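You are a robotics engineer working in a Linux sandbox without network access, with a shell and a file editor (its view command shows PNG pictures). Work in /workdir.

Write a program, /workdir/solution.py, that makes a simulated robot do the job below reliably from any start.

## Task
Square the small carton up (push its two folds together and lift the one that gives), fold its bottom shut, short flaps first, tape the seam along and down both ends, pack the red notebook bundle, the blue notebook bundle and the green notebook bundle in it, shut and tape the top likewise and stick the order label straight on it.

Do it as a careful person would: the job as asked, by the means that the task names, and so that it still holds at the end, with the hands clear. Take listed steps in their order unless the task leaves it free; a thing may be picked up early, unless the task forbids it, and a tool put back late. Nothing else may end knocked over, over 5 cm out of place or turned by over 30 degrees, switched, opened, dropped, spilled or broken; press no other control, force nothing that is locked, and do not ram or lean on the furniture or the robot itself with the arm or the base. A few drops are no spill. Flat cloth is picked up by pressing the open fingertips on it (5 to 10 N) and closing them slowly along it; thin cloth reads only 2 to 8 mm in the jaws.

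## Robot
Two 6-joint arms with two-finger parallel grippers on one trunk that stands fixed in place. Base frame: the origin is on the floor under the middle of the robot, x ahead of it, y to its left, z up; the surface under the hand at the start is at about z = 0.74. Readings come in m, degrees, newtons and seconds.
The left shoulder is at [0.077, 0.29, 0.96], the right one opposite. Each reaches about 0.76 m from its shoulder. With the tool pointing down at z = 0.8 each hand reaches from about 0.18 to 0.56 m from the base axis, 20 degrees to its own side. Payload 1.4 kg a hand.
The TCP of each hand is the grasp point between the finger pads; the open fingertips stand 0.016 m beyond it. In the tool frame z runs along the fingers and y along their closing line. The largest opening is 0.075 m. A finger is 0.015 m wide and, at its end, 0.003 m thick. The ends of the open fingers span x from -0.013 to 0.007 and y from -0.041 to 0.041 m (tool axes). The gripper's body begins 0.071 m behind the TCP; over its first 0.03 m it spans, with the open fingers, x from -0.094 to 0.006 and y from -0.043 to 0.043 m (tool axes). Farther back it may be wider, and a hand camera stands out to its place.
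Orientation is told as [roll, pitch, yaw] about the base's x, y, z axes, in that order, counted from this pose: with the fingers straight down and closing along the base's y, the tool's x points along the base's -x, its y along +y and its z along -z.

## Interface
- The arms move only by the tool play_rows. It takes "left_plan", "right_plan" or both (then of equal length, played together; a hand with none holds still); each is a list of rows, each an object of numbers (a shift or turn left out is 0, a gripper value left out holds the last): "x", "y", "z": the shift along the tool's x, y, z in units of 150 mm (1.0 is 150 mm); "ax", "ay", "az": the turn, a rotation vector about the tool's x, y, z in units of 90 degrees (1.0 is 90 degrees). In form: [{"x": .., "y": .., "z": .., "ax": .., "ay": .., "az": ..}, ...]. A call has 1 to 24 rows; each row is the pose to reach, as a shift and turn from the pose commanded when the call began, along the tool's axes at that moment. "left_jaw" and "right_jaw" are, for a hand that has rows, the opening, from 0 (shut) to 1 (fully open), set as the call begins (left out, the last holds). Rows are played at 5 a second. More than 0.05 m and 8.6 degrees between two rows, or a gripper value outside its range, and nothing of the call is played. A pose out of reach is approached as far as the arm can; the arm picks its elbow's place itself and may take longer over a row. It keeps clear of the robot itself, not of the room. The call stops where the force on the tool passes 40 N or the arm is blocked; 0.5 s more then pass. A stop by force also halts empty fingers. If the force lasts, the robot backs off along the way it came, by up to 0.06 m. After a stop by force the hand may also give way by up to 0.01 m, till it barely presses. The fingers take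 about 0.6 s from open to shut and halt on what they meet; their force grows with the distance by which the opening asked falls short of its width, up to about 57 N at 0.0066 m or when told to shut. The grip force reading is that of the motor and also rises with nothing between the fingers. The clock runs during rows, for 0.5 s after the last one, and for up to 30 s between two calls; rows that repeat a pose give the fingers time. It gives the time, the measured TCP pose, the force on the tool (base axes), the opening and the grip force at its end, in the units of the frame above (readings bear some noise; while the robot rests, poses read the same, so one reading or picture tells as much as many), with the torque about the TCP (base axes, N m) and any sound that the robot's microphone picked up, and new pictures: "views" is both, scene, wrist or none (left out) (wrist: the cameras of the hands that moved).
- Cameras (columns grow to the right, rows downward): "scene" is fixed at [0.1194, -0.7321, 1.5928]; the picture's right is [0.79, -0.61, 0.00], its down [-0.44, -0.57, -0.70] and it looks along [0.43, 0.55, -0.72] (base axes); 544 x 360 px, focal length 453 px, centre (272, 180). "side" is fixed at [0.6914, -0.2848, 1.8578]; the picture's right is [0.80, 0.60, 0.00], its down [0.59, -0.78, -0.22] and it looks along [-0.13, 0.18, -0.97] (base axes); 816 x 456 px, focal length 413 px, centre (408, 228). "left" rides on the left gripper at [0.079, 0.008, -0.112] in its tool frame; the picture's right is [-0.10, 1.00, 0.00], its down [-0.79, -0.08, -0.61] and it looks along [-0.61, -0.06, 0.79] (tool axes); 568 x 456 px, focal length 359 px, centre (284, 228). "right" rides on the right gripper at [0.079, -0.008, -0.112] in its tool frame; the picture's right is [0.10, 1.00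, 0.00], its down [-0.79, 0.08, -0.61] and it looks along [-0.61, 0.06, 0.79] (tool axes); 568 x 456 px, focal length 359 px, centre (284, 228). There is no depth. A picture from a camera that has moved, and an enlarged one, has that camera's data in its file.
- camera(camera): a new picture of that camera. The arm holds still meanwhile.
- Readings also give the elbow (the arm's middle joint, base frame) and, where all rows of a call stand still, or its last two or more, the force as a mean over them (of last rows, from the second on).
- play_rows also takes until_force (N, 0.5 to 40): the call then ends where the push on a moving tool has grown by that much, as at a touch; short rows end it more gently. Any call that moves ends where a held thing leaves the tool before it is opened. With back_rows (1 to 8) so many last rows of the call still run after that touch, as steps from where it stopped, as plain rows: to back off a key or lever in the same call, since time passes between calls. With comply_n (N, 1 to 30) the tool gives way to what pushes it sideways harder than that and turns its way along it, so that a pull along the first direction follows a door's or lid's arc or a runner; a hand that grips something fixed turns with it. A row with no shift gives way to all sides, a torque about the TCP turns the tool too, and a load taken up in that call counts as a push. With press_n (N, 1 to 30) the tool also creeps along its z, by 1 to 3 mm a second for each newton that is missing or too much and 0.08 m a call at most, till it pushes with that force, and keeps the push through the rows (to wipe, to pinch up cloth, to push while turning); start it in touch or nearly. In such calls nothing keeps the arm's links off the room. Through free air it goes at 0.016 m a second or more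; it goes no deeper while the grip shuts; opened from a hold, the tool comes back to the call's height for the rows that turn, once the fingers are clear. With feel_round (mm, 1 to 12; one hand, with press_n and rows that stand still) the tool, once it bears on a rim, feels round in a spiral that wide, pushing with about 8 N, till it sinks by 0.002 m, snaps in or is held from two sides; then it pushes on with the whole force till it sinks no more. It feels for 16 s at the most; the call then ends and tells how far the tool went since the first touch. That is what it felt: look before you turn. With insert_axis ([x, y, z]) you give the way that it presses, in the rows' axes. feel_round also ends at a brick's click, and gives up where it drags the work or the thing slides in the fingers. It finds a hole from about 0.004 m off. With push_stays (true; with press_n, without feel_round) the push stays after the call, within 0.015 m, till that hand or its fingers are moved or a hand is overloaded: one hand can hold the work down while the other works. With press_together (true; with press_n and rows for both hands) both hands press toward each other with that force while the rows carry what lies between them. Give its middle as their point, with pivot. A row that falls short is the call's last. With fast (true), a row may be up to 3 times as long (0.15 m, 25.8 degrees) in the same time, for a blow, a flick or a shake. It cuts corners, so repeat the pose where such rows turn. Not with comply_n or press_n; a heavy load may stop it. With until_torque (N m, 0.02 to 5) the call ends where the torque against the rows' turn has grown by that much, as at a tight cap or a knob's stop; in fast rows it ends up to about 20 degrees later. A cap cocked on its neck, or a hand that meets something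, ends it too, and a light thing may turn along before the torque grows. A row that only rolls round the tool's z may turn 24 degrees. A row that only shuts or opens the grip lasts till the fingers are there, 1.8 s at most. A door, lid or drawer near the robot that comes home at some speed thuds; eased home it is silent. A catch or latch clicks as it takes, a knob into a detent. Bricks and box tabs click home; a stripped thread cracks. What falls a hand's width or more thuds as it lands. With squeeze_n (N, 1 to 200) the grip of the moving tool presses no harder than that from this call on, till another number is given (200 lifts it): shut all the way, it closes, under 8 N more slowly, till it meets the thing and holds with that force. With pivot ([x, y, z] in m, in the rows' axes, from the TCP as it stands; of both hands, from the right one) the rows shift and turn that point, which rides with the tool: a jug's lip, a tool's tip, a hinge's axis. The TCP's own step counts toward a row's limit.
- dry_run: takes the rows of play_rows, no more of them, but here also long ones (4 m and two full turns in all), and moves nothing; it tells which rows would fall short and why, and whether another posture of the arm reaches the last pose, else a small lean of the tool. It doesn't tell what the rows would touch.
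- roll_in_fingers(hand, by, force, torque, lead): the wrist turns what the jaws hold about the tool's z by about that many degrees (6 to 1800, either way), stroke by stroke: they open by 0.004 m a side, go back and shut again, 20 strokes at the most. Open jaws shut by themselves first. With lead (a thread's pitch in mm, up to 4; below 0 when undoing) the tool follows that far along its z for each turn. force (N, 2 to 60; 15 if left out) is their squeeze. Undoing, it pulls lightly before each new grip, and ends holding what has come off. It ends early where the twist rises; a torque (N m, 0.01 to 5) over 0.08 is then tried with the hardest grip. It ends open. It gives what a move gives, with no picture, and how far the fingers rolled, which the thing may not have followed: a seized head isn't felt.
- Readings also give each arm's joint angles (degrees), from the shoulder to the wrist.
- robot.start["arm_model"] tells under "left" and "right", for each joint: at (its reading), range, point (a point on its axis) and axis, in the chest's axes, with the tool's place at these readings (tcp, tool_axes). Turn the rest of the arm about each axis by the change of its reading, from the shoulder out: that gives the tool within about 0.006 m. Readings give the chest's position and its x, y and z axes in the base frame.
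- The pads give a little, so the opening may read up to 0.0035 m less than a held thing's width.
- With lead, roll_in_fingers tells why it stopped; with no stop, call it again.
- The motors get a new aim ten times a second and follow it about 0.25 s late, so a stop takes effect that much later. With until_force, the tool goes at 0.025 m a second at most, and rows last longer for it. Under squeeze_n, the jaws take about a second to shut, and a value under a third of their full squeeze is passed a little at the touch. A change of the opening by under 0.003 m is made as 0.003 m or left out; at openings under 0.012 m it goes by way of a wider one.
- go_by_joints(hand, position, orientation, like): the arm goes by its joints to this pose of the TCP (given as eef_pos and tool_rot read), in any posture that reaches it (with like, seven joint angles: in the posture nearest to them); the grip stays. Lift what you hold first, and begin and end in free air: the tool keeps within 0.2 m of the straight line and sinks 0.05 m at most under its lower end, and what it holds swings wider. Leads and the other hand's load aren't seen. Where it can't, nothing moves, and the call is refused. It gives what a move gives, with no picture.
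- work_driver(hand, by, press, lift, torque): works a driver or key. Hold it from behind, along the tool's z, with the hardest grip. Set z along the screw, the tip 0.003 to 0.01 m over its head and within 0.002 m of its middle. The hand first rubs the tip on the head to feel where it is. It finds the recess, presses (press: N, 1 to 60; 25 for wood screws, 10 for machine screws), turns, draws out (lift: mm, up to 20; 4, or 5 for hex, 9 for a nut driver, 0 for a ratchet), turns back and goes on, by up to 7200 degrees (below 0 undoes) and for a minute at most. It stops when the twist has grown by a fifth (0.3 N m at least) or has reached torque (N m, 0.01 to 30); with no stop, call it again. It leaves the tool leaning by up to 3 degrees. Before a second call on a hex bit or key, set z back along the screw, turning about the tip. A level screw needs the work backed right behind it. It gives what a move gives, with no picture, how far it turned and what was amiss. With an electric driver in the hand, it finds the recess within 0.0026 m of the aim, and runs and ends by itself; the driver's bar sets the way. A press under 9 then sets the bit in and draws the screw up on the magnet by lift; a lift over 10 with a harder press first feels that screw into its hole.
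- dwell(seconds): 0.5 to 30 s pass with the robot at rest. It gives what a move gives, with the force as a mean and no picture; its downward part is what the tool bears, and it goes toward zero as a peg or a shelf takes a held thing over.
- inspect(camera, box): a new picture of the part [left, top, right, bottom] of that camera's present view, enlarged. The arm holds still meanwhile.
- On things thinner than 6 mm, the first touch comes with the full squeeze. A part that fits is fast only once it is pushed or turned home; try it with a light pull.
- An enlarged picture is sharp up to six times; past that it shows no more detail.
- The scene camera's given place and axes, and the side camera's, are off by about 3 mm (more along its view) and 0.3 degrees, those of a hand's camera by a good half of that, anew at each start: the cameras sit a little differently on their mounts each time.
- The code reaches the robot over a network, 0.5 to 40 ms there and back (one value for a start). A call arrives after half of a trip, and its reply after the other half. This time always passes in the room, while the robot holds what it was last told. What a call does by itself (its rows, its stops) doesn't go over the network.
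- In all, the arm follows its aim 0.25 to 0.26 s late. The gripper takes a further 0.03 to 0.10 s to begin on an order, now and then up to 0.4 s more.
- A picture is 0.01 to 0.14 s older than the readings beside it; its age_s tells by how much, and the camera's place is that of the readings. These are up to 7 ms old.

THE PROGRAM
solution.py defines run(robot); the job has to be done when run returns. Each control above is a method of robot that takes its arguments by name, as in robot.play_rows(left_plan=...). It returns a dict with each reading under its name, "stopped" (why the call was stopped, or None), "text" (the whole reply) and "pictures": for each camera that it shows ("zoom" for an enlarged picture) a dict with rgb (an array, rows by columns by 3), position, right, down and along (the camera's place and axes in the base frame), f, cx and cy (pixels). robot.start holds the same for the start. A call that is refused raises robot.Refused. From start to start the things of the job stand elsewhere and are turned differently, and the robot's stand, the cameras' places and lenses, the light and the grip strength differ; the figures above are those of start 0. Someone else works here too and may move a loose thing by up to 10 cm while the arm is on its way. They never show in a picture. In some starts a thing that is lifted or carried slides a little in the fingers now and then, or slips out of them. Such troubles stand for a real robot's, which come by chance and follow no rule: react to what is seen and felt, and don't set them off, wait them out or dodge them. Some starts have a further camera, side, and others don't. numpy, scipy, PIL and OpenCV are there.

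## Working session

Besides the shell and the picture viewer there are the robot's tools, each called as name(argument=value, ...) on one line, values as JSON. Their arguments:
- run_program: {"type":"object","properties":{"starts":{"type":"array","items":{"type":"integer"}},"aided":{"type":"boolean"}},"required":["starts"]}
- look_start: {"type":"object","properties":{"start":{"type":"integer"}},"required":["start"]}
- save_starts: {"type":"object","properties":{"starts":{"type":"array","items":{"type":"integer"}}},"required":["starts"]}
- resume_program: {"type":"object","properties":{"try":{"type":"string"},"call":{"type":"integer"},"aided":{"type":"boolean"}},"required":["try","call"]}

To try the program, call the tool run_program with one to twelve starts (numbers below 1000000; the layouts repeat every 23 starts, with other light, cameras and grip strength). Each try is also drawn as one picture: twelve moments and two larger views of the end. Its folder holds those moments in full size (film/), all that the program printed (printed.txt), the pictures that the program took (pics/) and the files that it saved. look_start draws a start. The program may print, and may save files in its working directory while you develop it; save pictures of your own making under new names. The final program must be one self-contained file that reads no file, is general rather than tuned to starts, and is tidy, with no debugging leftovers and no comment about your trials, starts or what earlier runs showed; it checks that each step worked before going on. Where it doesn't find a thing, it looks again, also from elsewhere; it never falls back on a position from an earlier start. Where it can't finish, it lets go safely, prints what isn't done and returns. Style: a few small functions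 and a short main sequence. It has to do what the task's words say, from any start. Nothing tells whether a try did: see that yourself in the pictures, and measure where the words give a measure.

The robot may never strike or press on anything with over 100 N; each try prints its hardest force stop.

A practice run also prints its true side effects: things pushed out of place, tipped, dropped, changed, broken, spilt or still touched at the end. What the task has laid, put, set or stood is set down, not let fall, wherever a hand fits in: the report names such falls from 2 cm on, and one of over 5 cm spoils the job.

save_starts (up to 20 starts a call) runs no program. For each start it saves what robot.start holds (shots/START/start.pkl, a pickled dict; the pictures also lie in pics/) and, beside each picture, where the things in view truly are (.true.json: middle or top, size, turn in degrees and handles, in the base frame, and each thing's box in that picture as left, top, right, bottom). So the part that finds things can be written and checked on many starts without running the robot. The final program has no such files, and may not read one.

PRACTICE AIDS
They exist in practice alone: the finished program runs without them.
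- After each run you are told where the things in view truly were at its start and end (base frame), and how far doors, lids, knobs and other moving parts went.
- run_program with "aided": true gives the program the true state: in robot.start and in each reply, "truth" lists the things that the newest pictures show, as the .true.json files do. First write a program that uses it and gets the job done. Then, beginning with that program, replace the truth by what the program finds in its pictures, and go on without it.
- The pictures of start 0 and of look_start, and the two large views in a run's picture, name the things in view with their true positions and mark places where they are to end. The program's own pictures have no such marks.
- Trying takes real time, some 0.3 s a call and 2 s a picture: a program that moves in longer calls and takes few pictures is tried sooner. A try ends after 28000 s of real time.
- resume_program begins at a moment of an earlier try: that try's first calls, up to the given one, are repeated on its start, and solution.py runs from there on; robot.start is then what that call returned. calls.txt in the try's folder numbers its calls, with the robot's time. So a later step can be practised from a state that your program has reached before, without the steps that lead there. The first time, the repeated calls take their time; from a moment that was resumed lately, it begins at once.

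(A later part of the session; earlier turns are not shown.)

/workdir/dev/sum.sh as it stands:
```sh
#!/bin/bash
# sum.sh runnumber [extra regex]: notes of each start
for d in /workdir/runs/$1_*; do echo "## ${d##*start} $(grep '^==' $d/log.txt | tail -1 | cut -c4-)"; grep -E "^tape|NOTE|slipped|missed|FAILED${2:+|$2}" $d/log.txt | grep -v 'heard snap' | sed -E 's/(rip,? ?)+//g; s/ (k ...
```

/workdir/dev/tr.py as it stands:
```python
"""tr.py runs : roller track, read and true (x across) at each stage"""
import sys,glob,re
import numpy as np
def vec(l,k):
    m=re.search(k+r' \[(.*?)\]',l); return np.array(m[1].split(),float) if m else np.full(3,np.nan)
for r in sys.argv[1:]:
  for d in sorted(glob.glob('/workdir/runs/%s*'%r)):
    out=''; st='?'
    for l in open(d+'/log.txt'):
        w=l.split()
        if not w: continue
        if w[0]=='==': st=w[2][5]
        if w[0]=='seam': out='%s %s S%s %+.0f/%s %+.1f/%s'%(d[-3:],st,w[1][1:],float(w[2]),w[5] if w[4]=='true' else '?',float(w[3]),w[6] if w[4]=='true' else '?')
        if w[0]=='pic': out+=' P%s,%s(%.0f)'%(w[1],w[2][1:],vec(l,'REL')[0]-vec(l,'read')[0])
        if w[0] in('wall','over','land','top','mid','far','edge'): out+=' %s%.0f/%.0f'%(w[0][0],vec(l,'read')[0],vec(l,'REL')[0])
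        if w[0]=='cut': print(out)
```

run_program(starts=[131,135,136,137,138,139,140,141], aided=true)

```text
start 131: the program ran to its end; ended at 1131 s after 732 calls; force stops 0; side effects: none; picture: runs/090_start131/film.png
truly, at the start (base frame, m): notebook bundle middle [0.428, 0.045, 0.786], turned -137.0 degrees; small carton inside top [0.458, -0.169, 0.823], turned -122.0 degrees; notebook bundle middle [0.328, 0.266, 0.786], turned 31.0 degrees; notebook bundle middle [0.54, 0.195, 0.786], turned -73.0 degrees; order label middle [0.587, 0.069, 0.815], turned -84.0 degrees; small carton back bottom flap middle [0.334, -0.28, 0.751], turned to 0.0 degrees (shut 90.0, open 0.0); small carton front bottom flap middle [0.419, -0.144, 0.742], turned to 0.0 degrees (shut 90.0, open 0.0); small carton left bottom flap middle [0.438, -0.121, 0.748], turned to 0.0 degrees (shut 90.0, open 0.0); small carton right bottom flap middle [0.321, -0.307, 0.745], turned to -0.0 degrees (shut 90.0, open 0.0); small carton back wall middle [0.416, -0.331, 0.751], turned to 178.0 degrees (shut 90.0, open 0.0); small carton left wall middle [0.516, -0.17, 0.748], turned to 2.0 degrees (shut 90.0, open 0.0); small carton right wall middle [0.4, -0.356, 0.745], turned to 2.0 degrees (shut 90.0, open 0.0); label feeder middle [0.613, 0.072, 0.777], turned -84.0 degrees
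truly, at the end (base frame, m): small carton middle [0.291, -0.168, 0.876], turned -87.0 degrees; notebook bundle middle [0.34, 0.145, 0.786], turned -90.0 degrees; small carton inside top [0.372, -0.164, 0.926], turned -87.0 degrees; notebook bundle middle [0.328, 0.266, 0.786], turned 31.0 degrees; notebook bundle middle [0.54, 0.195, 0.786], turned -73.0 degrees; order label middle [0.587, 0.069, 0.815], turned -84.0 degrees; small carton left bottom flap middle [0.369, -0.093, 0.928], turned to 90.0 degrees (shut 90.0, open 0.0); small carton left wall middle [0.367, -0.052, 0.876], turned to 89.9 degrees (shut 90.0, open 0.0); small carton right bottom flap middle [0.376, -0.235, 0.928], turned to 90.0 degrees (shut 90.0, open 0.0); small carton right wall middle [0.379, -0.275, 0.876], turned to 89.9 degrees (shut 90.0, open 0.0); small carton front bottom flap middle [0.331, -0.166, 0.932], turned to 90.2 degrees (shut 90.0, open 0.0); small carton back bottom flap middle [0.414, -0.161, 0.932], turned to 90.2 degrees (shut 90.0, open 0.0); small carton left top flap middle [0.367, -0.052, 0.784], turned to -0.0 degrees (shut 90.0, open 0.0); small carton back wall middle [0.454, -0.159, 0.876], turned to 90.1 degrees (shut 90.0, open 0.0); small carton right top flap middle [0.378, -0.275, 0.784], turned to 0.1 degrees (shut 90.0, open 0.0); red tape gun middle [0.343, -0.638, 0.769], turned 19.0 degrees
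truly, parts that move: small carton back bottom flap turns from 90 (shut) to 0 (open) degrees: 0 at the start, 0 to 90.3 on the way, 90.2 at the end; small carton front bottom flap turns from 90 (shut) to 0 (open) degrees: 0 at the start, 0 to 90.3 on the way, 90.2 at the end; small carton left bottom flap turns from 90 (shut) to 0 (open) degrees: 0 at the start, -1.2 to 114.9 on the way, 90 at the end; small carton right bottom flap turns from 90 (shut) to 0 (open) degrees: -0 at the start, -0 to 119.7 on the way, 90 at the end; small carton back wall turns from 90 (shut) to 0 (open) degrees: 178 at the start, 45 to 178 on the way, 90.1 at the end; small carton left wall turns from 90 (shut) to 0 (open) degrees: 2 at the start, 2 to 135 on the way, 89.9 at the end; small carton right wall turns from 90 (shut) to 0 (open) degrees: 2 at the start, 2 to 135 on the way, 89.9 at the end; small carton back top flap turns from 90 (shut) to 0 (open) degrees: 0 at the start, -4.8 to 5.7 on the way, 0.1 at the end
FAILED Failed('the tape does not hold') ['steps', 'tape_bottom', 'tape'] 1624

start 135: the program ran to its end; ended at 1074 s after 697 calls; force stops 0; side effects: none; picture: runs/090_start135/film.png
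truly, at the start (base frame, m): small carton middle [0.485, -0.095, 0.742], turned -90.0 degrees; notebook bundle middle [0.404, 0.153, 0.786], turned 47.0 degrees; small carton inside top [0.435, -0.095, 0.823], turned -90.0 degrees; notebook bundle middle [0.385, 0.306, 0.786], turned -21.0 degrees; notebook bundle middle [0.503, 0.339, 0.786], turned 178.0 degrees; order label middle [0.64, 0.15, 0.815], turned -90.0 degrees; small carton left bottom flap middle [0.393, -0.065, 0.748], turned to 0.0 degrees (shut 90.0, open 0.0); small carton front bottom flap middle [0.389, -0.095, 0.742], turned to 0.0 degrees (shut 90.0, open 0.0); small carton left wall middle [0.485, -0.065, 0.748], turned to 2.0 degrees (shut 90.0, open 0.0); small carton back bottom flap middle [0.389, -0.255, 0.751], turned to 0.0 degrees (shut 90.0, open 0.0); small carton right bottom flap middle [0.393, -0.285, 0.745], turned to -0.0 degrees (shut 90.0, open 0.0); small carton back wall middle [0.485, -0.255, 0.751], turned to 178.0 degrees (shut 90.0, open 0.0); small carton left top flap middle [0.577, -0.065, 0.748], turned to 0.0 degrees (shut 90.0, open 0.0); small carton front top flap middle [0.581, -0.095, 0.742], turned to 0.0 degrees (shut 90.0, open 0.0); small carton right wall middle [0.485, -0.285, 0.745], turned to 2.0 degrees (shut 90.0, open 0.0); small carton back top flap middle [0.581, -0.255, 0.751], turned to 0.0 degrees (shut 90.0, open 0.0)
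truly, at the end (base frame, m): small carton middle [0.499, -0.225, 0.797], turned -79.0 degrees; notebook bundle middle [0.426, -0.294, 0.793], turned 99.0 degrees; small carton inside top [0.418, -0.241, 0.748], turned -79.0 degrees; notebook bundle middle [0.403, -0.186, 0.793], turned 100.0 degrees; order label middle [0.457, -0.234, 0.855], turned -169.0 degrees; small carton right top flap middle [0.431, -0.313, 0.849], turned to 89.9 degrees (shut 90.0, open 0.0); small carton back top flap middle [0.379, -0.253, 0.853], turned to 90.1 degrees (shut 90.0, open 0.0); small carton right wall middle [0.44, -0.353, 0.797], turned to 88.5 degrees (shut 90.0, open 0.0); small carton back wall middle [0.339, -0.26, 0.797], turned to 91.5 degrees (shut 90.0, open 0.0); small carton front top flap middle [0.459, -0.233, 0.853], turned to 90.2 degrees (shut 90.0, open 0.0); small carton left top flap middle [0.406, -0.173, 0.849], turned to 89.9 degrees (shut 90.0, open 0.0); red tape gun middle [0.519, -0.51, 0.769], turned 11.0 degrees; small carton back bottom flap middle [0.379, -0.253, 0.742], turned to 90.0 degrees (shut 90.0, open 0.0); small carton front bottom flap middle [0.459, -0.233, 0.742], turned to 90.0 degrees (shut 90.0, open 0.0); small carton left wall middle [0.397, -0.133, 0.797], turned to 88.5 degrees (shut 90.0, open 0.0); small carton left bottom flap middle [0.406, -0.173, 0.745], turned to 89.7 degrees (shut 90.0, open 0.0)
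truly, parts that move: small carton left bottom flap turns from 90 (shut) to 0 (open) degrees: 0 at the start, 0 to 115.3 on the way, 89.7 at the end; small carton front bottom flap turns from 90 (shut) to 0 (open) degrees: 0 at the start, 0 to 90.3 on the way, 90 at the end; small carton left wall turns from 90 (shut) to 0 (open) degrees: 2 at the start, 2 to 135 on the way, 88.5 at the end; small carton back bottom flap turns from 90 (shut) to 0 (open) degrees: 0 at the start, 0 to 90.3 on the way, 90 at the end; small carton right bottom flap turns from 90 (shut) to 0 (open) degrees: -0 at the start, -0.1 to 115.4 on the way, 89.7 at the end; small carton back wall turns from 90 (shut) to 0 (open) degrees: 178 at the start, 45 to 178 on the way, 91.5 at the end; small carton left top flap turns from 90 (shut) to 0 (open) degrees: 0 at the start, -1.5 to 95.7 on the way, 89.9 at the end; small carton front top flap turns from 90 (shut) to 0 (open) degrees: 0 at the start, -1.2 to 90.3 on the way, 90.2 at the end

start 136: the program ran to its end; ended at 1058 s after 692 calls; force stops 0; side effects: none; picture: runs/090_start136/film.png
truly, at the start (base frame, m): notebook bundle middle [0.342, 0.143, 0.786], turned -71.0 degrees; small carton inside top [0.445, -0.027, 0.823], turned -108.0 degrees; notebook bundle middle [0.341, 0.307, 0.786], turned 167.0 degrees; notebook bundle middle [0.492, 0.345, 0.786], turned -21.0 degrees; order label middle [0.628, 0.191, 0.815], turned -98.0 degrees; small carton back bottom flap middle [0.352, -0.165, 0.751], turned to 0.0 degrees (shut 90.0, open 0.0); small carton front bottom flap middle [0.4, -0.013, 0.742], turned to 0.0 degrees (shut 90.0, open 0.0); small carton right bottom flap middle [0.346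, -0.195, 0.745], turned to -0.0 degrees (shut 90.0, open 0.0); small carton left bottom flap middle [0.413, 0.015, 0.748], turned to 0.0 degrees (shut 90.0, open 0.0); small carton back wall middle [0.444, -0.195, 0.751], turned to 178.0 degrees (shut 90.0, open 0.0); small carton right wall middle [0.434, -0.223, 0.745], turned to 2.0 degrees (shut 90.0, open 0.0); small carton left wall middle [0.501, -0.013, 0.748], turned to 2.0 degrees (shut 90.0, open 0.0); small carton back top flap middle [0.535, -0.224, 0.751], turned to 0.0 degrees (shut 90.0, open 0.0); small carton right top flap middle [0.523, -0.251, 0.745], turned to -0.0 degrees (shut 90.0, open 0.0); label feeder middle [0.654, 0.187, 0.777], turned -98.0 degrees; small carton front top flap middle [0.584, -0.071, 0.742], turned to 0.0 degrees (shut 90.0, open 0.0)
truly, at the end (base frame, m): small carton middle [0.493, -0.222, 0.797], turned -78.0 degrees; notebook bundle middle [0.419, -0.29, 0.793], turned -80.0 degrees; small carton inside top [0.413, -0.238, 0.748], turned -78.0 degrees; notebook bundle middle [0.406, -0.237, 0.79], turned 100.0 degrees; notebook bundle middle [0.396, -0.186, 0.793], turned -80.0 degrees; order label middle [0.451, -0.235, 0.855], turned -169.0 degrees; small carton right top flap middle [0.426, -0.311, 0.849], turned to 89.9 degrees (shut 90.0, open 0.0); small carton back top flap middle [0.373, -0.251, 0.853], turned to 90.1 degrees (shut 90.0, open 0.0); small carton right wall middle [0.435, -0.35, 0.797], turned to 88.3 degrees (shut 90.0, open 0.0); small carton back wall middle [0.333, -0.259, 0.797], turned to 91.7 degrees (shut 90.0, open 0.0); small carton front top flap middle [0.453, -0.23, 0.853], turned to 90.2 degrees (shut 90.0, open 0.0); red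 tape gun middle [0.447, -0.498, 0.769], turned -8.0 degrees; small carton left top flap middle [0.4, -0.171, 0.849], turned to 89.9 degrees (shut 90.0, open 0.0); small carton back bottom flap middle [0.373, -0.251, 0.742], turned to 90.0 degrees (shut 90.0, open 0.0); small carton front bottom flap middle [0.453, -0.23, 0.742], turned to 90.0 degrees (shut 90.0, open 0.0); small carton left wall middle [0.39, -0.131, 0.797], turned to 88.3 degrees (shut 90.0, open 0.0)
truly, parts that move: small carton back bottom flap turns from 90 (shut) to 0 (open) degrees: 0 at the start, -0.1 to 90.3 on the way, 90 at the end; small carton front bottom flap turns from 90 (shut) to 0 (open) degrees: 0 at the start, 0 to 90.3 on the way, 90 at the end; small carton right bottom flap turns from 90 (shut) to 0 (open) degrees: -0 at the start, -0 to 115.3 on the way, 89.7 at the end; small carton left bottom flap turns from 90 (shut) to 0 (open) degrees: 0 at the start, 0 to 113.8 on the way, 89.7 at the end; small carton back wall turns from 90 (shut) to 0 (open) degrees: 178 at the start, 45 to 178 on the way, 91.7 at the end; small carton right wall turns from 90 (shut) to 0 (open) degrees: 2 at the start, 2 to 135 on the way, 88.3 at the end; small carton left wall turns from 90 (shut) to 0 (open) degrees: 2 at the start, 2 to 135 on the way, 88.3 at the end; small carton back top flap turns from 90 (shut) to 0 (open) degrees: 0 at the start, -4.4 to 90.3 on the way, 90.1 at the end

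start 137: the program ran to its end; ended at 1271 s after 826 calls; force stops 0; side effects: none; picture: runs/090_start137/film.png
truly, at the start (base frame, m): small carton middle [0.449, -0.283, 0.742], turned -102.0 degrees; notebook bundle middle [0.368, -0.086, 0.786], turned 112.0 degrees; small carton inside top [0.401, -0.272, 0.823], turned -102.0 degrees; notebook bundle middle [0.42, 0.001, 0.786], turned -94.0 degrees; notebook bundle middle [0.41, 0.108, 0.786], turned 49.0 degrees; order label middle [0.634, 0.042, 0.815], turned -101.0 degrees; small carton left bottom flap middle [0.365, -0.234, 0.748], turned to 0.0 degrees (shut 90.0, open 0.0); small carton front bottom flap middle [0.355, -0.262, 0.742], turned to 0.0 degrees (shut 90.0, open 0.0); small carton left wall middle [0.456, -0.253, 0.748], turned to 2.0 degrees (shut 90.0, open 0.0); small carton back bottom flap middle [0.321, -0.418, 0.751], turned to 0.0 degrees (shut 90.0, open 0.0); small carton right bottom flap middle [0.318, -0.449, 0.745], turned to -0.0 degrees (shut 90.0, open 0.0); small carton back wall middle [0.415, -0.439, 0.751], turned to 178.0 degrees (shut 90.0, open 0.0); small carton left top flap middle [0.546, -0.273, 0.748], turned to 0.0 degrees (shut 90.0, open 0.0); small carton front top flap middle [0.543, -0.304, 0.742], turned to 0.0 degrees (shut 90.0, open 0.0); small carton right wall middle [0.408, -0.469, 0.745], turned to 2.0 degrees (shut 90.0, open 0.0); small carton back top flap middle [0.509, -0.46, 0.751], turned to 0.0 degrees (shut 90.0, open 0.0)
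truly, at the end (base frame, m): small carton middle [0.494, -0.222, 0.797], turned -78.0 degrees; small carton inside top [0.414, -0.239, 0.748], turned -78.0 degrees; notebook bundle middle [0.407, -0.241, 0.79], turned -75.0 degrees; notebook bundle middle [0.398, -0.19, 0.793], turned 101.0 degrees; order label middle [0.449, -0.235, 0.855], turned -169.0 degrees; small carton right top flap middle [0.428, -0.311, 0.849], turned to 89.9 degrees (shut 90.0, open 0.0); small carton back top flap middle [0.375, -0.252, 0.853], turned to 90.2 degrees (shut 90.0, open 0.0); small carton right wall middle [0.437, -0.351, 0.797], turned to 88.1 degrees (shut 90.0, open 0.0); small carton back wall middle [0.335, -0.261, 0.797], turned to 91.9 degrees (shut 90.0, open 0.0); small carton front top flap middle [0.454, -0.23, 0.853], turned to 90.2 degrees (shut 90.0, open 0.0); parts bin middle [0.27, 0.54, 1.093], turned 0.0 degrees; small carton left top flap middle [0.401, -0.171, 0.849], turned to 89.9 degrees (shut 90.0, open 0.0); small carton back bottom flap middle [0.375, -0.252, 0.742], turned to 90.0 degrees (shut 90.0, open 0.0); small carton front bottom flap middle [0.454, -0.23, 0.742], turned to 90.0 degrees (shut 90.0, open 0.0); small carton left wall middle [0.391, -0.132, 0.797], turned to 88.1 degrees (shut 90.0, open 0.0); small carton left bottom flap middle [0.401, -0.171, 0.745], turned to 89.7 degrees (shut 90.0, open 0.0)
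truly, parts that move: small carton left bottom flap turns from 90 (shut) to 0 (open) degrees: 0 at the start, 0 to 117.1 on the way, 89.7 at the end; small carton front bottom flap turns from 90 (shut) to 0 (open) degrees: 0 at the start, 0 to 90.3 on the way, 90 at the end; small carton left wall turns from 90 (shut) to 0 (open) degrees: 2 at the start, 2 to 135 on the way, 88.1 at the end; small carton back bottom flap turns from 90 (shut) to 0 (open) degrees: 0 at the start, 0 to 90.3 on the way, 90 at the end; small carton right bottom flap turns from 90 (shut) to 0 (open) degrees: -0 at the start, -0 to 113.7 on the way, 89.7 at the end; small carton back wall turns from 90 (shut) to 0 (open) degrees: 178 at the start, 45 to 178 on the way, 91.9 at the end; small carton left top flap turns from 90 (shut) to 0 (open) degrees: 0 at the start, 0 to 95.6 on the way, 89.9 at the end; small carton front top flap turns from 90 (shut) to 0 (open) degrees: 0 at the start, 0 to 90.3 on the way, 90.2 at the end

start 138: the program ran to its end; ended at 1105 s after 712 calls; force stops 0; side effects: none; picture: runs/090_start138/film.png
truly, at the start (base frame, m): small carton middle [0.442, -0.168, 0.742], turned -74.0 degrees; notebook bundle middle [0.429, 0.022, 0.786], turned -90.0 degrees; small carton inside top [0.394, -0.181, 0.823], turned -74.0 degrees; notebook bundle middle [0.371, 0.232, 0.786], turned 138.0 degrees; notebook bundle middle [0.54, 0.28, 0.786], turned -16.0 degrees; order label middle [0.613, 0.068, 0.815], turned -113.0 degrees; small carton left bottom flap middle [0.345, -0.164, 0.748], turned to 0.0 degrees (shut 90.0, open 0.0); small carton front bottom flap middle [0.349, -0.194, 0.742], turned to 0.0 degrees (shut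 90.0, open 0.0); small carton left wall middle [0.434, -0.139, 0.748], turned to 2.0 degrees (shut 90.0, open 0.0); small carton left top flap middle [0.523, -0.114, 0.748], turned to 0.0 degrees (shut 90.0, open 0.0); small carton front top flap middle [0.535, -0.142, 0.742], turned to 0.0 degrees (shut 90.0, open 0.0); small carton back bottom flap middle [0.393, -0.348, 0.751], turned to 0.0 degrees (shut 90.0, open 0.0); label feeder middle [0.636, 0.058, 0.777], turned -113.0 degrees; small carton back wall middle [0.485, -0.322, 0.751], turned to 178.0 degrees (shut 90.0, open 0.0)
truly, at the end (base frame, m): small carton middle [0.494, -0.221, 0.797], turned -79.0 degrees; notebook bundle middle [0.423, -0.286, 0.793], turned -80.0 degrees; small carton inside top [0.414, -0.237, 0.748], turned -79.0 degrees; notebook bundle middle [0.409, -0.234, 0.79], turned 99.0 degrees; notebook bundle middle [0.398, -0.184, 0.793], turned -81.0 degrees; order label middle [0.453, -0.232, 0.855], turned -170.0 degrees; small carton right top flap middle [0.427, -0.309, 0.849], turned to 89.7 degrees (shut 90.0, open 0.0); small carton back top flap middle [0.374, -0.249, 0.853], turned to 90.0 degrees (shut 90.0, open 0.0); small carton right wall middle [0.435, -0.348, 0.797], turned to 88.5 degrees (shut 90.0, open 0.0); small carton back wall middle [0.334, -0.256, 0.797], turned to 91.5 degrees (shut 90.0, open 0.0); small carton front top flap middle [0.454, -0.229, 0.853], turned to 89.9 degrees (shut 90.0, open 0.0); red tape gun middle [0.501, -0.501, 0.769], turned 24.0 degrees; small carton left top flap middle [0.401, -0.169, 0.849], turned to 89.7 degrees (shut 90.0, open 0.0); small carton back bottom flap middle [0.374, -0.249, 0.742], turned to 90.0 degrees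 (shut 90.0, open 0.0); small carton front bottom flap middle [0.454, -0.229, 0.742], turned to 90.0 degrees (shut 90.0, open 0.0); small carton left wall middle [0.392, -0.129, 0.797], turned to 88.5 degrees (shut 90.0, open 0.0)
truly, parts that move: small carton left bottom flap turns from 90 (shut) to 0 (open) degrees: 0 at the start, 0 to 115.6 on the way, 89.7 at the end; small carton front bottom flap turns from 90 (shut) to 0 (open) degrees: 0 at the start, 0 to 90.3 on the way, 90 at the end; small carton left wall turns from 90 (shut) to 0 (open) degrees: 2 at the start, 2 to 135 on the way, 88.5 at the end; small carton left top flap turns from 90 (shut) to 0 (open) degrees: 0 at the start, 0 to 95.6 on the way, 89.7 at the end; small carton front top flap turns from 90 (shut) to 0 (open) degrees: 0 at the start, -1.3 to 90.3 on the way, 89.9 at the end; small carton back bottom flap turns from 90 (shut) to 0 (open) degrees: 0 at the start, 0 to 90.3 on the way, 90 at the end; small carton back wall turns from 90 (shut) to 0 (open) degrees: 178 at the start, 45 to 178 on the way, 91.5 at the end; small carton back top flap turns from 90 (shut) to 0 (open) degrees: 0 at the start, -5.3 to 90.3 on the way, 90 at the end

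start 139: the program ran to its end; ended at 1706 s after 1105 calls; force stops 0; side effects: none; picture: runs/090_start139/film.png
truly, at the start (base frame, m): small carton middle [0.456, -0.146, 0.742], turned -105.0 degrees; notebook bundle middle [0.402, 0.023, 0.786], turned -100.0 degrees; small carton inside top [0.408, -0.133, 0.823], turned -105.0 degrees; notebook bundle middle [0.393, 0.126, 0.786], turned 112.0 degrees; notebook bundle middle [0.475, 0.261, 0.786], turned 50.0 degrees; order label middle [0.559, 0.101, 0.815], turned -71.0 degrees; small carton left bottom flap middle [0.374, -0.093, 0.748], turned to 0.0 degrees (shut 90.0, open 0.0); small carton front bottom flap middle [0.363, -0.121, 0.742], turned to 0.0 degrees (shut 90.0, open 0.0); small carton back bottom flap middle [0.322, -0.276, 0.751], turned to 0.0 degrees (shut 90.0, open 0.0); small carton left wall middle [0.464, -0.116, 0.748], turned to 2.0 degrees (shut 90.0, open 0.0); small carton right bottom flap middle [0.318, -0.306, 0.745], turned to -0.0 degrees (shut 90.0, open 0.0); small carton back wall middle [0.415, -0.3, 0.751], turned to 178.0 degrees (shut 90.0, open 0.0); small carton right wall middle [0.408, -0.33, 0.745], turned to 2.0 degrees (shut 90.0, open 0.0); label feeder middle [0.583, 0.109, 0.777], turned -71.0 degrees; small carton left top flap middle [0.553, -0.14, 0.748], turned to 0.0 degrees (shut 90.0, open 0.0); small carton front top flap middle [0.549, -0.17, 0.742], turned to 0.0 degrees (shut 90.0, open 0.0)
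truly, at the end (base frame, m): small carton middle [0.496, -0.223, 0.797], turned -80.0 degrees; notebook bundle middle [0.419, -0.294, 0.793], turned -82.0 degrees; small carton inside top [0.416, -0.237, 0.748], turned -80.0 degrees; notebook bundle middle [0.409, -0.24, 0.79], turned 101.0 degrees; notebook bundle middle [0.401, -0.189, 0.793], turned 99.0 degrees; order label middle [0.447, -0.234, 0.855], turned -171.0 degrees; small carton right top flap middle [0.428, -0.31, 0.849], turned to 89.9 degrees (shut 90.0, open 0.0); small carton back top flap middle [0.376, -0.249, 0.853], turned to 90.2 degrees (shut 90.0, open 0.0); small carton right wall middle [0.436, -0.35, 0.797], turned to 88.5 degrees (shut 90.0, open 0.0); small carton back wall middle [0.336, -0.256, 0.797], turned to 91.5 degrees (shut 90.0, open 0.0); small carton front top flap middle [0.456, -0.23, 0.853], turned to 90.2 degrees (shut 90.0, open 0.0); red tape gun middle [0.483, -0.543, 0.769], turned 24.0 degrees; small carton left top flap middle [0.405, -0.169, 0.849], turned to 89.9 degrees (shut 90.0, open 0.0); small carton back bottom flap middle [0.376, -0.249, 0.742], turned to 90.0 degrees (shut 90.0, open 0.0); label feeder middle [0.583, 0.109, 0.777], turned -71.0 degrees; small carton front bottom flap middle [0.456, -0.23, 0.742], turned to 90.0 degrees (shut 90.0, open 0.0)
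truly, parts that move: small carton left bottom flap turns from 90 (shut) to 0 (open) degrees: 0 at the start, -0.1 to 114.1 on the way, 89.7 at the end; small carton front bottom flap turns from 90 (shut) to 0 (open) degrees: 0 at the start, 0 to 90.3 on the way, 90 at the end; small carton back bottom flap turns from 90 (shut) to 0 (open) degrees: 0 at the start, 0 to 90.3 on the way, 90 at the end; small carton left wall turns from 90 (shut) to 0 (open) degrees: 2 at the start, 2 to 135 on the way, 88.5 at the end; small carton right bottom flap turns from 90 (shut) to 0 (open) degrees: -0 at the start, -0 to 116.4 on the way, 89.7 at the end; small carton back wall turns from 90 (shut) to 0 (open) degrees: 178 at the start, 45 to 178 on the way, 91.5 at the end; small carton right wall turns from 90 (shut) to 0 (open) degrees: 2 at the start, 2 to 135 on the way, 88.5 at the end; small carton left top flap turns from 90 (shut) to 0 (open) degrees: 0 at the start, -0.1 to 95.5 on the way, 89.9 at the end

start 140: the program ran to its end; ended at 1063 s after 689 calls; force stops 0; side effects: none; picture: runs/090_start140/film.png
truly, at the start (base frame, m): small carton middle [0.435, -0.145, 0.742], turned -90.0 degrees; notebook bundle middle [0.307, 0.012, 0.786], turned 97.0 degrees; small carton inside top [0.385, -0.145, 0.823], turned -90.0 degrees; notebook bundle middle [0.405, 0.132, 0.786], turned -90.0 degrees; notebook bundle middle [0.492, 0.283, 0.786], turned 27.0 degrees; order label middle [0.59, 0.1, 0.815], turned -90.0 degrees; small carton left bottom flap middle [0.343, -0.115, 0.748], turned to 0.0 degrees (shut 90.0, open 0.0); small carton front bottom flap middle [0.339, -0.145, 0.742], turned to 0.0 degrees (shut 90.0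, open 0.0); small carton left wall middle [0.435, -0.115, 0.748], turned to 2.0 degrees (shut 90.0, open 0.0); small carton back bottom flap middle [0.339, -0.305, 0.751], turned to 0.0 degrees (shut 90.0, open 0.0); small carton left top flap middle [0.527, -0.115, 0.748], turned to 0.0 degrees (shut 90.0, open 0.0); small carton right bottom flap middle [0.342, -0.335, 0.745], turned to -0.0 degrees (shut 90.0, open 0.0); small carton back wall middle [0.435, -0.305, 0.751], turned to 178.0 degrees (shut 90.0, open 0.0); small carton front top flap middle [0.531, -0.145, 0.742], turned to 0.0 degrees (shut 90.0, open 0.0); small carton right wall middle [0.435, -0.335, 0.745], turned to 2.0 degrees (shut 90.0, open 0.0); label feeder middle [0.616, 0.1, 0.777], turned -90.0 degrees
truly, at the end (base frame, m): small carton middle [0.498, -0.224, 0.797], turned -79.0 degrees; notebook bundle middle [0.426, -0.289, 0.793], turned 100.0 degrees; small carton inside top [0.417, -0.24, 0.748], turned -79.0 degrees; notebook bundle middle [0.41, -0.239, 0.79], turned -76.0 degrees; notebook bundle middle [0.401, -0.187, 0.793], turned 100.0 degrees; order label middle [0.452, -0.236, 0.855], turned -170.0 degrees; small carton right top flap middle [0.43, -0.312, 0.849], turned to 89.9 degrees (shut 90.0, open 0.0); small carton back top flap middle [0.378, -0.252, 0.853], turned to 90.2 degrees (shut 90.0, open 0.0); small carton right wall middle [0.439, -0.352, 0.797], turned to 88.4 degrees (shut 90.0, open 0.0); small carton back wall middle [0.338, -0.26, 0.797], turned to 91.6 degrees (shut 90.0, open 0.0); small carton front top flap middle [0.458, -0.232, 0.853], turned to 90.2 degrees (shut 90.0, open 0.0); red tape gun middle [0.466, -0.569, 0.769], turned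 12.0 degrees; small carton left top flap middle [0.405, -0.172, 0.849], turned to 89.9 degrees (shut 90.0, open 0.0); small carton back bottom flap middle [0.378, -0.252, 0.742], turned to 90.0 degrees (shut 90.0, open 0.0); small carton front bottom flap middle [0.458, -0.232, 0.742], turned to 90.0 degrees (shut 90.0, open 0.0); small carton left wall middle [0.396, -0.132, 0.797], turned to 88.4 degrees (shut 90.0, open 0.0)
truly, parts that move: small carton left bottom flap turns from 90 (shut) to 0 (open) degrees: 0 at the start, 0 to 114.8 on the way, 89.7 at the end; small carton front bottom flap turns from 90 (shut) to 0 (open) degrees: 0 at the start, 0 to 90.3 on the way, 90 at the end; small carton left wall turns from 90 (shut) to 0 (open) degrees: 2 at the start, 2 to 135 on the way, 88.4 at the end; small carton back bottom flap turns from 90 (shut) to 0 (open) degrees: 0 at the start, 0 to 90.3 on the way, 90 at the end; small carton left top flap turns from 90 (shut) to 0 (open) degrees: 0 at the start, -0.8 to 95.6 on the way, 89.9 at the end; small carton right bottom flap turns from 90 (shut) to 0 (open) degrees: -0 at the start, -0 to 115.1 on the way, 89.7 at the end; small carton back wall turns from 90 (shut) to 0 (open) degrees: 178 at the start, 45 to 178 on the way, 91.6 at the end; small carton front top flap turns from 90 (shut) to 0 (open) degrees: 0 at the start, -1.2 to 90.3 on the way, 90.2 at the end

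start 141: the program ran to its end; ended at 1060 s after 674 calls; force stops 0; side effects: none; picture: runs/090_start141/film.png
truly, at the start (base frame, m): small carton middle [0.455, -0.178, 0.742], turned -93.0 degrees; notebook bundle middle [0.375, 0.051, 0.786], turned -70.0 degrees; small carton inside top [0.406, -0.175, 0.823], turned -93.0 degrees; notebook bundle middle [0.306, 0.208, 0.786], turned 155.0 degrees; notebook bundle middle [0.445, 0.23, 0.786], turned -161.0 degrees; order label middle [0.584, 0.155, 0.815], turned -55.0 degrees; small carton left bottom flap middle [0.365, -0.143, 0.748], turned to 0.0 degrees (shut 90.0, open 0.0); small carton front bottom flap middle [0.359, -0.173, 0.742], turned to 0.0 degrees (shut 90.0, open 0.0); small carton left wall middle [0.457, -0.147, 0.748], turned to 2.0 degrees (shut 90.0, open 0.0); small carton back bottom flap middle [0.352, -0.333, 0.751], turned to 0.0 degrees (shut 90.0, open 0.0); small carton right bottom flap middle [0.355, -0.363, 0.745], turned to -0.0 degrees (shut 90.0, open 0.0); small carton back wall middle [0.448, -0.337, 0.751], turned to 178.0 degrees (shut 90.0, open 0.0); small carton left top flap middle [0.549, -0.152, 0.748], turned to 0.0 degrees (shut 90.0, open 0.0); small carton front top flap middle [0.552, -0.182, 0.742], turned to 0.0 degrees (shut 90.0, open 0.0); small carton right wall middle [0.447, -0.368, 0.745], turned to 2.0 degrees (shut 90.0, open 0.0); label feeder middle [0.605, 0.17, 0.777], turned -55.0 degrees
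truly, at the end (base frame, m): small carton middle [0.496, -0.219, 0.797], turned -80.0 degrees; notebook bundle middle [0.426, -0.288, 0.793], turned -82.0 degrees; small carton inside top [0.416, -0.233, 0.748], turned -80.0 degrees; notebook bundle middle [0.411, -0.234, 0.79], turned 100.0 degrees; notebook bundle middle [0.403, -0.183, 0.793], turned -82.0 degrees; order label middle [0.445, -0.23, 0.855], turned -172.0 degrees; small carton right top flap middle [0.427, -0.306, 0.849], turned to 89.9 degrees (shut 90.0, open 0.0); small carton back top flap middle [0.376, -0.245, 0.853], turned to 90.2 degrees (shut 90.0, open 0.0); small carton right wall middle [0.435, -0.346, 0.797], turned to 88.4 degrees (shut 90.0, open 0.0); small carton back wall middle [0.336, -0.251, 0.797], turned to 91.6 degrees (shut 90.0, open 0.0); small carton front top flap middle [0.456, -0.226, 0.853], turned to 90.2 degrees (shut 90.0, open 0.0); red tape gun middle [0.476, -0.539, 0.769], turned 17.0 degrees; small carton left top flap middle [0.405, -0.165, 0.849], turned to 89.9 degrees (shut 90.0, open 0.0); small carton back bottom flap middle [0.376, -0.245, 0.742], turned to 90.0 degrees (shut 90.0, open 0.0); label feeder middle [0.605, 0.17, 0.777], turned -55.0 degrees; small carton front bottom flap middle [0.456, -0.226, 0.742], turned to 90.0 degrees (shut 90.0, open 0.0)
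truly, parts that move: small carton left bottom flap turns from 90 (shut) to 0 (open) degrees: 0 at the start, -0.4 to 117.2 on the way, 89.7 at the end; small carton front bottom flap turns from 90 (shut) to 0 (open) degrees: 0 at the start, 0 to 90.3 on the way, 90 at the end; small carton left wall turns from 90 (shut) to 0 (open) degrees: 2 at the start, 2 to 135 on the way, 88.4 at the end; small carton back bottom flap turns from 90 (shut) to 0 (open) degrees: 0 at the start, 0 to 90.3 on the way, 90 at the end; small carton right bottom flap turns from 90 (shut) to 0 (open) degrees: -0 at the start, -0 to 116.4 on the way, 89.7 at the end; small carton back wall turns from 90 (shut) to 0 (open) degrees: 178 at the start, 45 to 178 on the way, 91.6 at the end; small carton left top flap turns from 90 (shut) to 0 (open) degrees: 0 at the start, 0 to 95.5 on the way, 89.9 at the end; small carton front top flap turns from 90 (shut) to 0 (open) degrees: 0 at the start, -1.2 to 90.3 on the way, 90.2 at the end
```

```bash
cd /workdir && dev/sum.sh 090 'lip'; python3 dev/tr.py 090 | cut -c1-220
```

```text
## 131 5 tape_bottom 355
 NOTE 455 heard snap
tape [30 29 30 28 28 29 28 29 30 31 33 35 35 36 22 0 0] 
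tape [29 29 30 30 30 29 28 29 30 30 34 36 34 36 22 0 0] 
 NOTE 832 heard snap
tape [30 29 30 30 29 29 28 29 30 32 32 35 35 36 22 0 0] snap
tape [30 30 29 30 29 28 28 28 30 31 32 35 33 33 23 0 0] 
FAILED Failed('the tape does not hold') ['steps', 'tape_bottom', 'tape'] 1624
## 135 11 put_gun_back 1040
tape [33 31 31 30 31 30 29 30 31 32 33 26 27 27 17 15 14] snap
tape [31 31 30 31 30 29 30 30 30 30 31 18 17 16 31 28 25] snap ktf=90 ftf=90
## 136 11 put_gun_back 1026
tape [34 34 30 27 23 21 21 20 22 23 23 32 31 31 20 18 20] snap
 NOTE 835 heard snap,
tape [35 36 35 32 32 32 28 25 24 25 26 26 26 26 27 29 25] snap ktf=90 ftf=90
## 137 11 put_gun_back 1240
tape [31 30 27 29 37 37 35 34 35 35 34 37 36 39 0 0 0] 
tape [30 30 29 29 36 37 35 35 33 35 36 39 38 38 20 16 15] 
 NOTE 1048 heard snap,
tape [29 27 36 35 35 37 37 38 38 37 35 33 31 32 28 25 20] snap ktf=90 ftf=90
## 138 11 put_gun_back 1069
tape [26 28 28 29 29 30 30 30 30 30 32 32 33 32 21 19 19] 
 NOTE 880 heard snap,
tape [22 25 27 26 25 27 27 29 31 30 33 18 17 17 32 29 27] ktf=90 ftf=89
## 139 11 put_gun_back 1674
 NOTE 421 heard snap,
tape [36 35 34 27 0 0 0 9 34 37 37 33 35 36 0 0 0] 
tape [36 36 33 30 0 0 0 14 34 36 38 34 32 35 15 16 15] snap
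 NOTE 852 heard snap
tape [37 35 32 29 0 0 0 32 34 35 39 35 35 40 16 15 16] snap
tape [36 35 32 32 30 32 31 32 35 36 37 36 38 42 15 15 15] 
 NOTE 1459 heard snap,
tape [35 35 33 32 33 33 34 33 32 32 34 18 19 18 25 25 24] ktf=90 ftf=90
## 140 11 put_gun_back 1031
tape [36 35 34 33 33 34 33 33 32 34 34 30 30 31 22 19 19] 
 NOTE 841 heard snap,
tape [35 34 33 34 34 35 35 36 36 35 35 17 16 16 43 40 25] ktf=90 ftf=90
## 141 11 put_gun_back 1024
tape [32 35 33 33 31 33 31 32 31 34 34 47 46 47 20 18 16] 
 NOTE 831 heard snap,
tape [31 29 31 31 30 32 30 31 34 32 33 31 30 29 23 22 15] ktf=90 ftf=90
131 b S.98 -1/-0 +0.3/0.7 P-5,.68(-4) w1/1 w2/-0 w-0/-2 o2/3 l-3/-2 t2/2 m-1/-1 m-0/2 m-0/1 m-1/2 m-1/1 e0/4 w-46/-46 w-31/-32 w-15/-18 w-4/-8
131 b S.04 -18/-0 +6.2/0.6 P-5,.68(-7) w2/-0 w-0/-3 w-1/-3 o-1/0 l1/-1 t2/2 m-2/-2 m-5/-3 m-2/1 m0/4 m-1/3 e-1/5 w-13/-10 w-42/-42 w-24/-26 w-9/-13
131 b S.25 +25/-1 +1.2/0.8 P-4,.68(-5) w3/2 w1/-1 w-0/-2 o1/1 l-6/-6 t-1/-0 m-2/1 m-4/-1 m-4/1 m-3/2 m-2/4 e1/8 w-43/-40 w-30/-29 w-15/-15 w-6/-7
131 b S.06 -20/-1 +3.0/0.8 P1,.61(-1) w4/-0 w2/-2 w2/-3 o1/-1 l-2/-4 t1/-1 m1/-0 m-2/-1 m-0/1 m0/4 m1/4 e8/12 w-19/-17 w-33/-34 w-18/-22 w-6/-10
135 b S.95 +1/0 +0.2/0.6 P2,.51(2) w1/-1 w-3/-5 w-4/-6 o-0/0 l-4/-4 t-2/-3 m-2/-1 m-4/-3 m-2/-1 m-1/1 m1/6 e1/4 w-10/-2 w1/9 w3/12 w3/12
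135 t S.96 -1/0 -0.2/-0.2 P0,.49(-1) w-1/-2 w-2/-4 w-3/-4 o-3/-4 l1/2 t-2/-3 m-1/-2 m-1/-2 m-2/-2 m-1/-0 m-2/-1 e3/4 w-7/-3 w-0/4 w0/5 w2/5
136 b S.97 +2/1 +1.1/1.4 P-2,.49(-2) w-1/-3 w-3/-5 w-2/-3 o-1/-1 l-8/-8 t-4/-5 m-7/-7 m-4/-4 m-3/-2 m-1/1 m0/3 e-1/2 w-13/-7 w-2/4 w0/9 w-0/7
136 t S.96 -1/1 -0.3/0.5 P-9,.46(-9) w3/1 w-0/-2 w-2/-3 o-1/-1 l-0/-0 t1/-0 m-2/-1 m-2/0 m-2/2 m-1/3 m-2/3 e1/7 w-10/-5 w-0/5 w1/7 w1/7
137 b S.97 -1/-1 +0.8/0.5 P4,.55(5) w5/4 w-2/-2 w0/0 o-2/-2 l-8/-10 t-6/-6 m-7/-9 m-5/-7 m-1/-2 m2/1 m-14/-14 e6/8 w-41/-42 w-26/-27 w-11/-14 w-2/-6
137 b S.08 -18/1 +4.9/0.9 P3,.58(-1) w1/-4 w-1/-5 w-1/-7 o-0/-4 l-7/-13 t-3/-7 m-3/-7 m-3/-6 m-3/-5 m1/1 m1/1 e5/6 w-5/-1 w2/4 w2/5 w2/5
137 t S.96 +2/2 +0.7/0.8 P5,.54(5) w5/5 w1/2 w-2/-1 o-2/-1 l-8/-7 t-3/-2 m-3/-2 m-1/-1 m-1/1 m1/3 m2/3 e5/7 w-1/0 w3/5 w2/4 w-1/1
138 b S.99 -2/1 +0.3/0.5 P-2,.58(-2) w0/2 w-2/-2 w-3/-3 o-0/2 l-3/-3 t-1/-1 m0/1 m-1/-0 m-2/-1 m2/3 m3/4 e1/4 w-7/-1 w-0/6 w1/7 w1/7
138 t S.99 -3/1 +0.2/0.3 P-10,.64(-8) w3/5 w3/5 w1/2 o-1/3 l-4/-4 t1/1 m-0/-0 m0/1 m0/2 m1/3 m2/5 e8/12 w0/3 w2/5 w3/6 w2/6
139 b S.98 +0/6 +0.2/0.9 P9,.47(10) w2/-7 w-3/-9 w-1/-1 o-1/-10 l-18/-27 t-12/-19 m-13/-21 m-8/-15 m-2/-9 m0/-5 m-20/-26 e-1/-7 w-46/-55 w-31/-40 w-15/-25 w-4/-16
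139 b S.51 -2/5 +0.5/1.2 P8,.41(8) w-1/-11 w-3/-14 w-4/-12 o-2/-12 l-8/-18 t-6/-16 m-5/-15 m-4/-13 m-4/-14 m-0/-9 m1/-9 e-1/-9 w-6/-15 w1/-6 w3/-6 w3/-5
139 b S.50 -1/5 +0.6/1.4 P9,.42(10) w1/-9 w1/-9 w-0/-10 o-0/-10 l-8/-18 t-5/-13 m-4/-13 m-5/-13 m-2/-10 m1/-6 m1/-6 e2/-5 w-41/-51 w-30/-41 w-15/-27 w-5/-20
139 b S.38 -3/4 +0.4/1.0 P4,.44(7) w2/-5 w-0/-7 w-4/-8 o-1/-8 l-7/-13 t-2/-8 m-3/-10 m-3/-8 m-1/-5 m2/-2 m1/-3 e4/1 w-4/-9 w6/-0 w4/-2 w2/-4
139 t S.97 -1/6 -0.4/0.9 P-5,.55(-6) w5/4 w1/1 w0/1 o-2/-2 l-3/-4 t5/5 m1/3 m-1/1 m-0/3 m-0/3 m-0/2 e3/7 w-4/-1 w0/2 w0/2 w1/2
140 b S.98 +0/1 +0.2/0.5 P-4,.56(-4) w-1/-0 w-4/-3 w-3/-2 o-4/-1 l-4/-4 t-2/-3 m-3/-4 m0/-1 m0/1 m1/3 m2/3 e0/4 w-11/-8 w-2/1 w-1/2 w-1/4
140 t S.98 -2/1 -0.2/0.5 P-7,.54(-6) w1/2 w-2/-1 w0/1 o-1/-1 l-1/-0 t4/5 m2/3 m2/3 m-0/2 m2/4 m0/4 e0/4 w-10/-5 w-4/2 w-1/3 w-0/4
141 b S.98 +2/2 -0.3/-0.3 P3,.51(3) w0/-1 w-4/-5 w-3/-4 o-1/-3 l-6/-5 t-1/-3 m1/-1 m0/-2 m0/-3 m2/-0 m2/-1 e3/3 w-4/-3 w-2/0 w2/3 w2/5
141 t S.98 +0/3 -0.5/-0.2 P-3,.56(-2) w1/3 w-1/-0 w-1/-0 o1/3 l-7/-5 t0/0 m-2/-1 m-2/-1 m-3/-1 m1/1 m0/3 e-1/2 w-8/-5 w-0/2 w1/3 w1/4
```

```bash
cd /workdir && for r in 090_start131 090_start137 090_start135 087_start131; do echo $r; grep -E "^(mid|edge|wall|cut)" runs/$r/log.txt | sed -n 6,14p | sed -E 's/ +/ /g; s/\. / /g; s/\.\]/]/g; s/kbf.*lw=/lw=/' | cut -c1-190; done
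```

```text
090_start131
mid aim [-2 53 12] read [-0 56 10] true [ 2 54 13] n [-1 -0.01 -0.03] lean 23 c [ 1 -6 -58] REL [ 1 59 13] lw=89 rbf=90 rip
mid aim [-2 76 12] read [-1 82 9] true [ 2 81 12] n [-1 -0.01 -0.03] lean 34 c [ 1 -6 -58] REL [ 2 87 12] lw=89 rbf=90 rip
mid aim [-1 94 12] read [ -1 102 8] true [ 1 102 12] n [-1 -0.01 -0.03] lean 41 c [ 1 -6 -58] REL [ 1 108 12] lw=89 rbf=90 
edge aim [ -0 132 -25] read [ 0 134 -16] true [ 4 132 -9] n [-1 -0.01 -0.05] lean 49 c [ 1 -6 -58] REL [ 4 138 -9] lw=89 rbf=90 
wall aim [-13 126 -24] read [-46 73 3] true [-46 71 11] n [-0.99 0.11 0 ] lean 56 c [ 1 -8 -58] REL [-46 80 11] lw=89 rbf=90 rip, snap
wall aim [ 5 126 -38] read [-31 61 2] true [-32 59 11] n [-0.99 0.14 -0.01] lean 58 c [ 1 5 -58] REL [-32 55 11] lw=89 rbf=90 
wall aim [ 18 126 -52] read [-15 57 1] true [-18 55 11] n [-0.99 0.16 -0.05] lean 59 c [ 1 17 -58] REL [-18 38 11] lw=89 rbf=90 
wall aim [ 24 126 -66] read [-4 54 1] true [-7 51 12] n [-0.99 0.15 -0.07] lean 60 c [ 1 28 -58] REL [-8 23 12] lw=89 rbf=90 rip
cut aim [ 30 216 -70] read [ 30 216 -65] true [ 35 210 -61] n [-1 0.01 -0.05] lean 18 c [ 1 40 -58] REL [ 37 169 -61] lw=89 rbf=90 ripsnap
090_start137
mid aim [ 3 47 12] read [-1 52 8] true [-2 56 13] n [-1 0.01 0.03] lean 21 c [ -0 -13 -58] REL [-2 70 13] lw=87 rbf=90 rip
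mid aim [ 4 72 12] read [ 2 78 9] true [ 1 83 13] n [-1 0.02 0.02] lean 32 c [ -0 -13 -58] REL [ 1 96 13] lw=87 rbf=90 
mid aim [ 3 92 12] read [-14 114 -19] true [-14 120 -15] n [-1 -0.01 0.09] lean 36 c [ -0 -13 -58] REL [-14 133 -15] lw=87 rbf=90 rip
edge aim [ -0 132 -25] read [ 6 130 -11] true [ 8 131 -2] n [-1 0.02 -0.03] lean 47 c [ -0 -13 -58] REL [ 8 144 -2] lw=87 rbf=90 
wall aim [-13 126 -24] read [-41 71 7] true [-43 70 17] n [-0.99 0.15 0.02] lean 56 c [ -1 -14 -58] REL [-42 84 17] lw=87 rbf=90 snap
wall aim [ 3 126 -38] read [-26 64 1] true [-28 64 13] n [-0.99 0.17 0 ] lean 56 c [ -1 -2 -58] REL [-27 65 13] lw=87 rbf=90 
wall aim [ 14 126 -52] read [-11 58 2] true [-15 58 12] n [-0.98 0.17 -0.03] lean 57 c [ -1 10 -58] REL [-14 48 12] lw=87 rbf=90 
wall aim [ 18 126 -66] read [-2 53 1] true [-7 53 13] n [-0.98 0.17 -0.05] lean 58 c [ -1 22 -58] REL [-6 31 13] lw=87 rbf=90 rip
cut aim [ 30 216 -70] read [ 33 214 -60] true [ 36 215 -52] n [-1 0.01 -0.01] lean 16 c [ -0 34 -58] REL [ 37 180 -52] lw=87 rbf=90 ripsnap
090_start135
mid aim [-0 54 12] read [-2 49 9] true [-2 45 13] n [-1 0.01 0.02] lean 24 c [ -1 -6 -58] REL [-1 51 13] lw=87 rbf=90 rip
mid aim [ 1 80 12] read [-1 78 8] true [-0 75 13] n [-1 0 0.02] lean 35 c [ -1 -6 -58] REL [ 1 81 13] lw=87 rbf=90 rip
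mid aim [ 1 100 12] read [ 1 95 7] true [ 4 94 12] n [-1 0 0] lean 42 c [ -1 -6 -58] REL [ 6 100 12] lw=87 rbf=90 rip
edge aim [ 0 132 -25] read [ 1 124 -19] true [ 3 124 -14] n [-1 0.01 -0 ] lean 49 c [ -1 -6 -58] REL [ 4 130 -14] lw=87 rbf=90 
wall aim [-13 126 -24] read [-10 117 -16] true [ -6 117 -11] n [-1 0.02 -0.01] lean 49 c [ 1 -10 -58] REL [ -2 127 -11] lw=87 rbf=90 rip
wall aim [ -9 126 -38] read [ 1 125 -31] true [ 5 126 -25] n [-1 -0 -0.03] lean 47 c [ 1 -1 -58] REL [ 9 127 -25] lw=87 rbf=90 rip
wall aim [ -9 126 -52] read [ 3 126 -44] true [ 8 127 -39] n [-1 -0.01 -0.03] lean 47 c [ 1 -0 -58] REL [ 12 127 -39] lw=87 rbf=90 
wall aim [-10 126 -66] read [ 3 126 -58] true [ 8 128 -53] n [-1 -0.01 -0.03] lean 47 c [ 1 -0 -58] REL [ 12 127 -53] lw=87 rbf=90 rip
cut aim [ 30 216 -70] read [ 26 206 -73] true [ 32 206 -68] n [-1 0 0] lean 17 c [ 1 -0 -58] REL [ 39 204 -68] lw=87 rbf=90 
087_start131
mid aim [-1 54 12] read [-2 52 12] true [ 0 48 13] n [-1 0 -0.01] lean 24 c [ 0 -7 -58] REL [-0 54 13] lw=88 rbf=90 rip
mid aim [-0 81 12] read [-2 84 11] true [ 1 80 12] n [-1 0.01 -0.01] lean 36 c [ 0 -7 -58] REL [ 0 87 12] lw=88 rbf=90 rip
mid aim [ 1 100 12] read [ 0 101 9] true [ 2 98 11] n [-1 -0.01 0 ] lean 41 c [ 0 -7 -58] REL [ 2 105 11] lw=88 rbf=90 rip
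edge aim [ 0 132 -25] read [ 4 127 -16] true [ 6 122 -11] n [-1 0.01 -0.03] lean 49 c [ 0 -7 -58] REL [ 6 129 -11] lw=88 rbf=90 
wall aim [-13 126 -24] read [ -5 120 -10] true [ -2 116 -5] n [-1 -0 -0.05] lean 48 c [ 3 -11 -58] REL [ 1 128 -5] lw=88 rbf=90 rip
wall aim [-11 126 -38] read [ 2 127 -25] true [ 5 123 -19] n [-1 -0.01 -0.06] lean 47 c [ 3 -5 -58] REL [ 8 128 -19] lw=88 rbf=90 
wall aim [-12 126 -52] read [ 2 127 -38] true [ 5 123 -32] n [-1 -0.01 -0.07] lean 47 c [ 3 -5 -58] REL [ 8 127 -32] lw=88 rbf=90 rip
wall aim [-13 126 -66] read [ 2 128 -53] true [ 5 123 -48] n [-1 -0.02 -0.07] lean 47 c [ 3 -5 -58] REL [ 8 128 -48] lw=88 rbf=90 rip
cut aim [ 30 216 -70] read [ 33 211 -65] true [ 38 207 -65] n [-1 0.01 -0.03] lean 17 c [ 3 -5 -58] REL [ 45 210 -65] lw=88 rbf=90 snap
```

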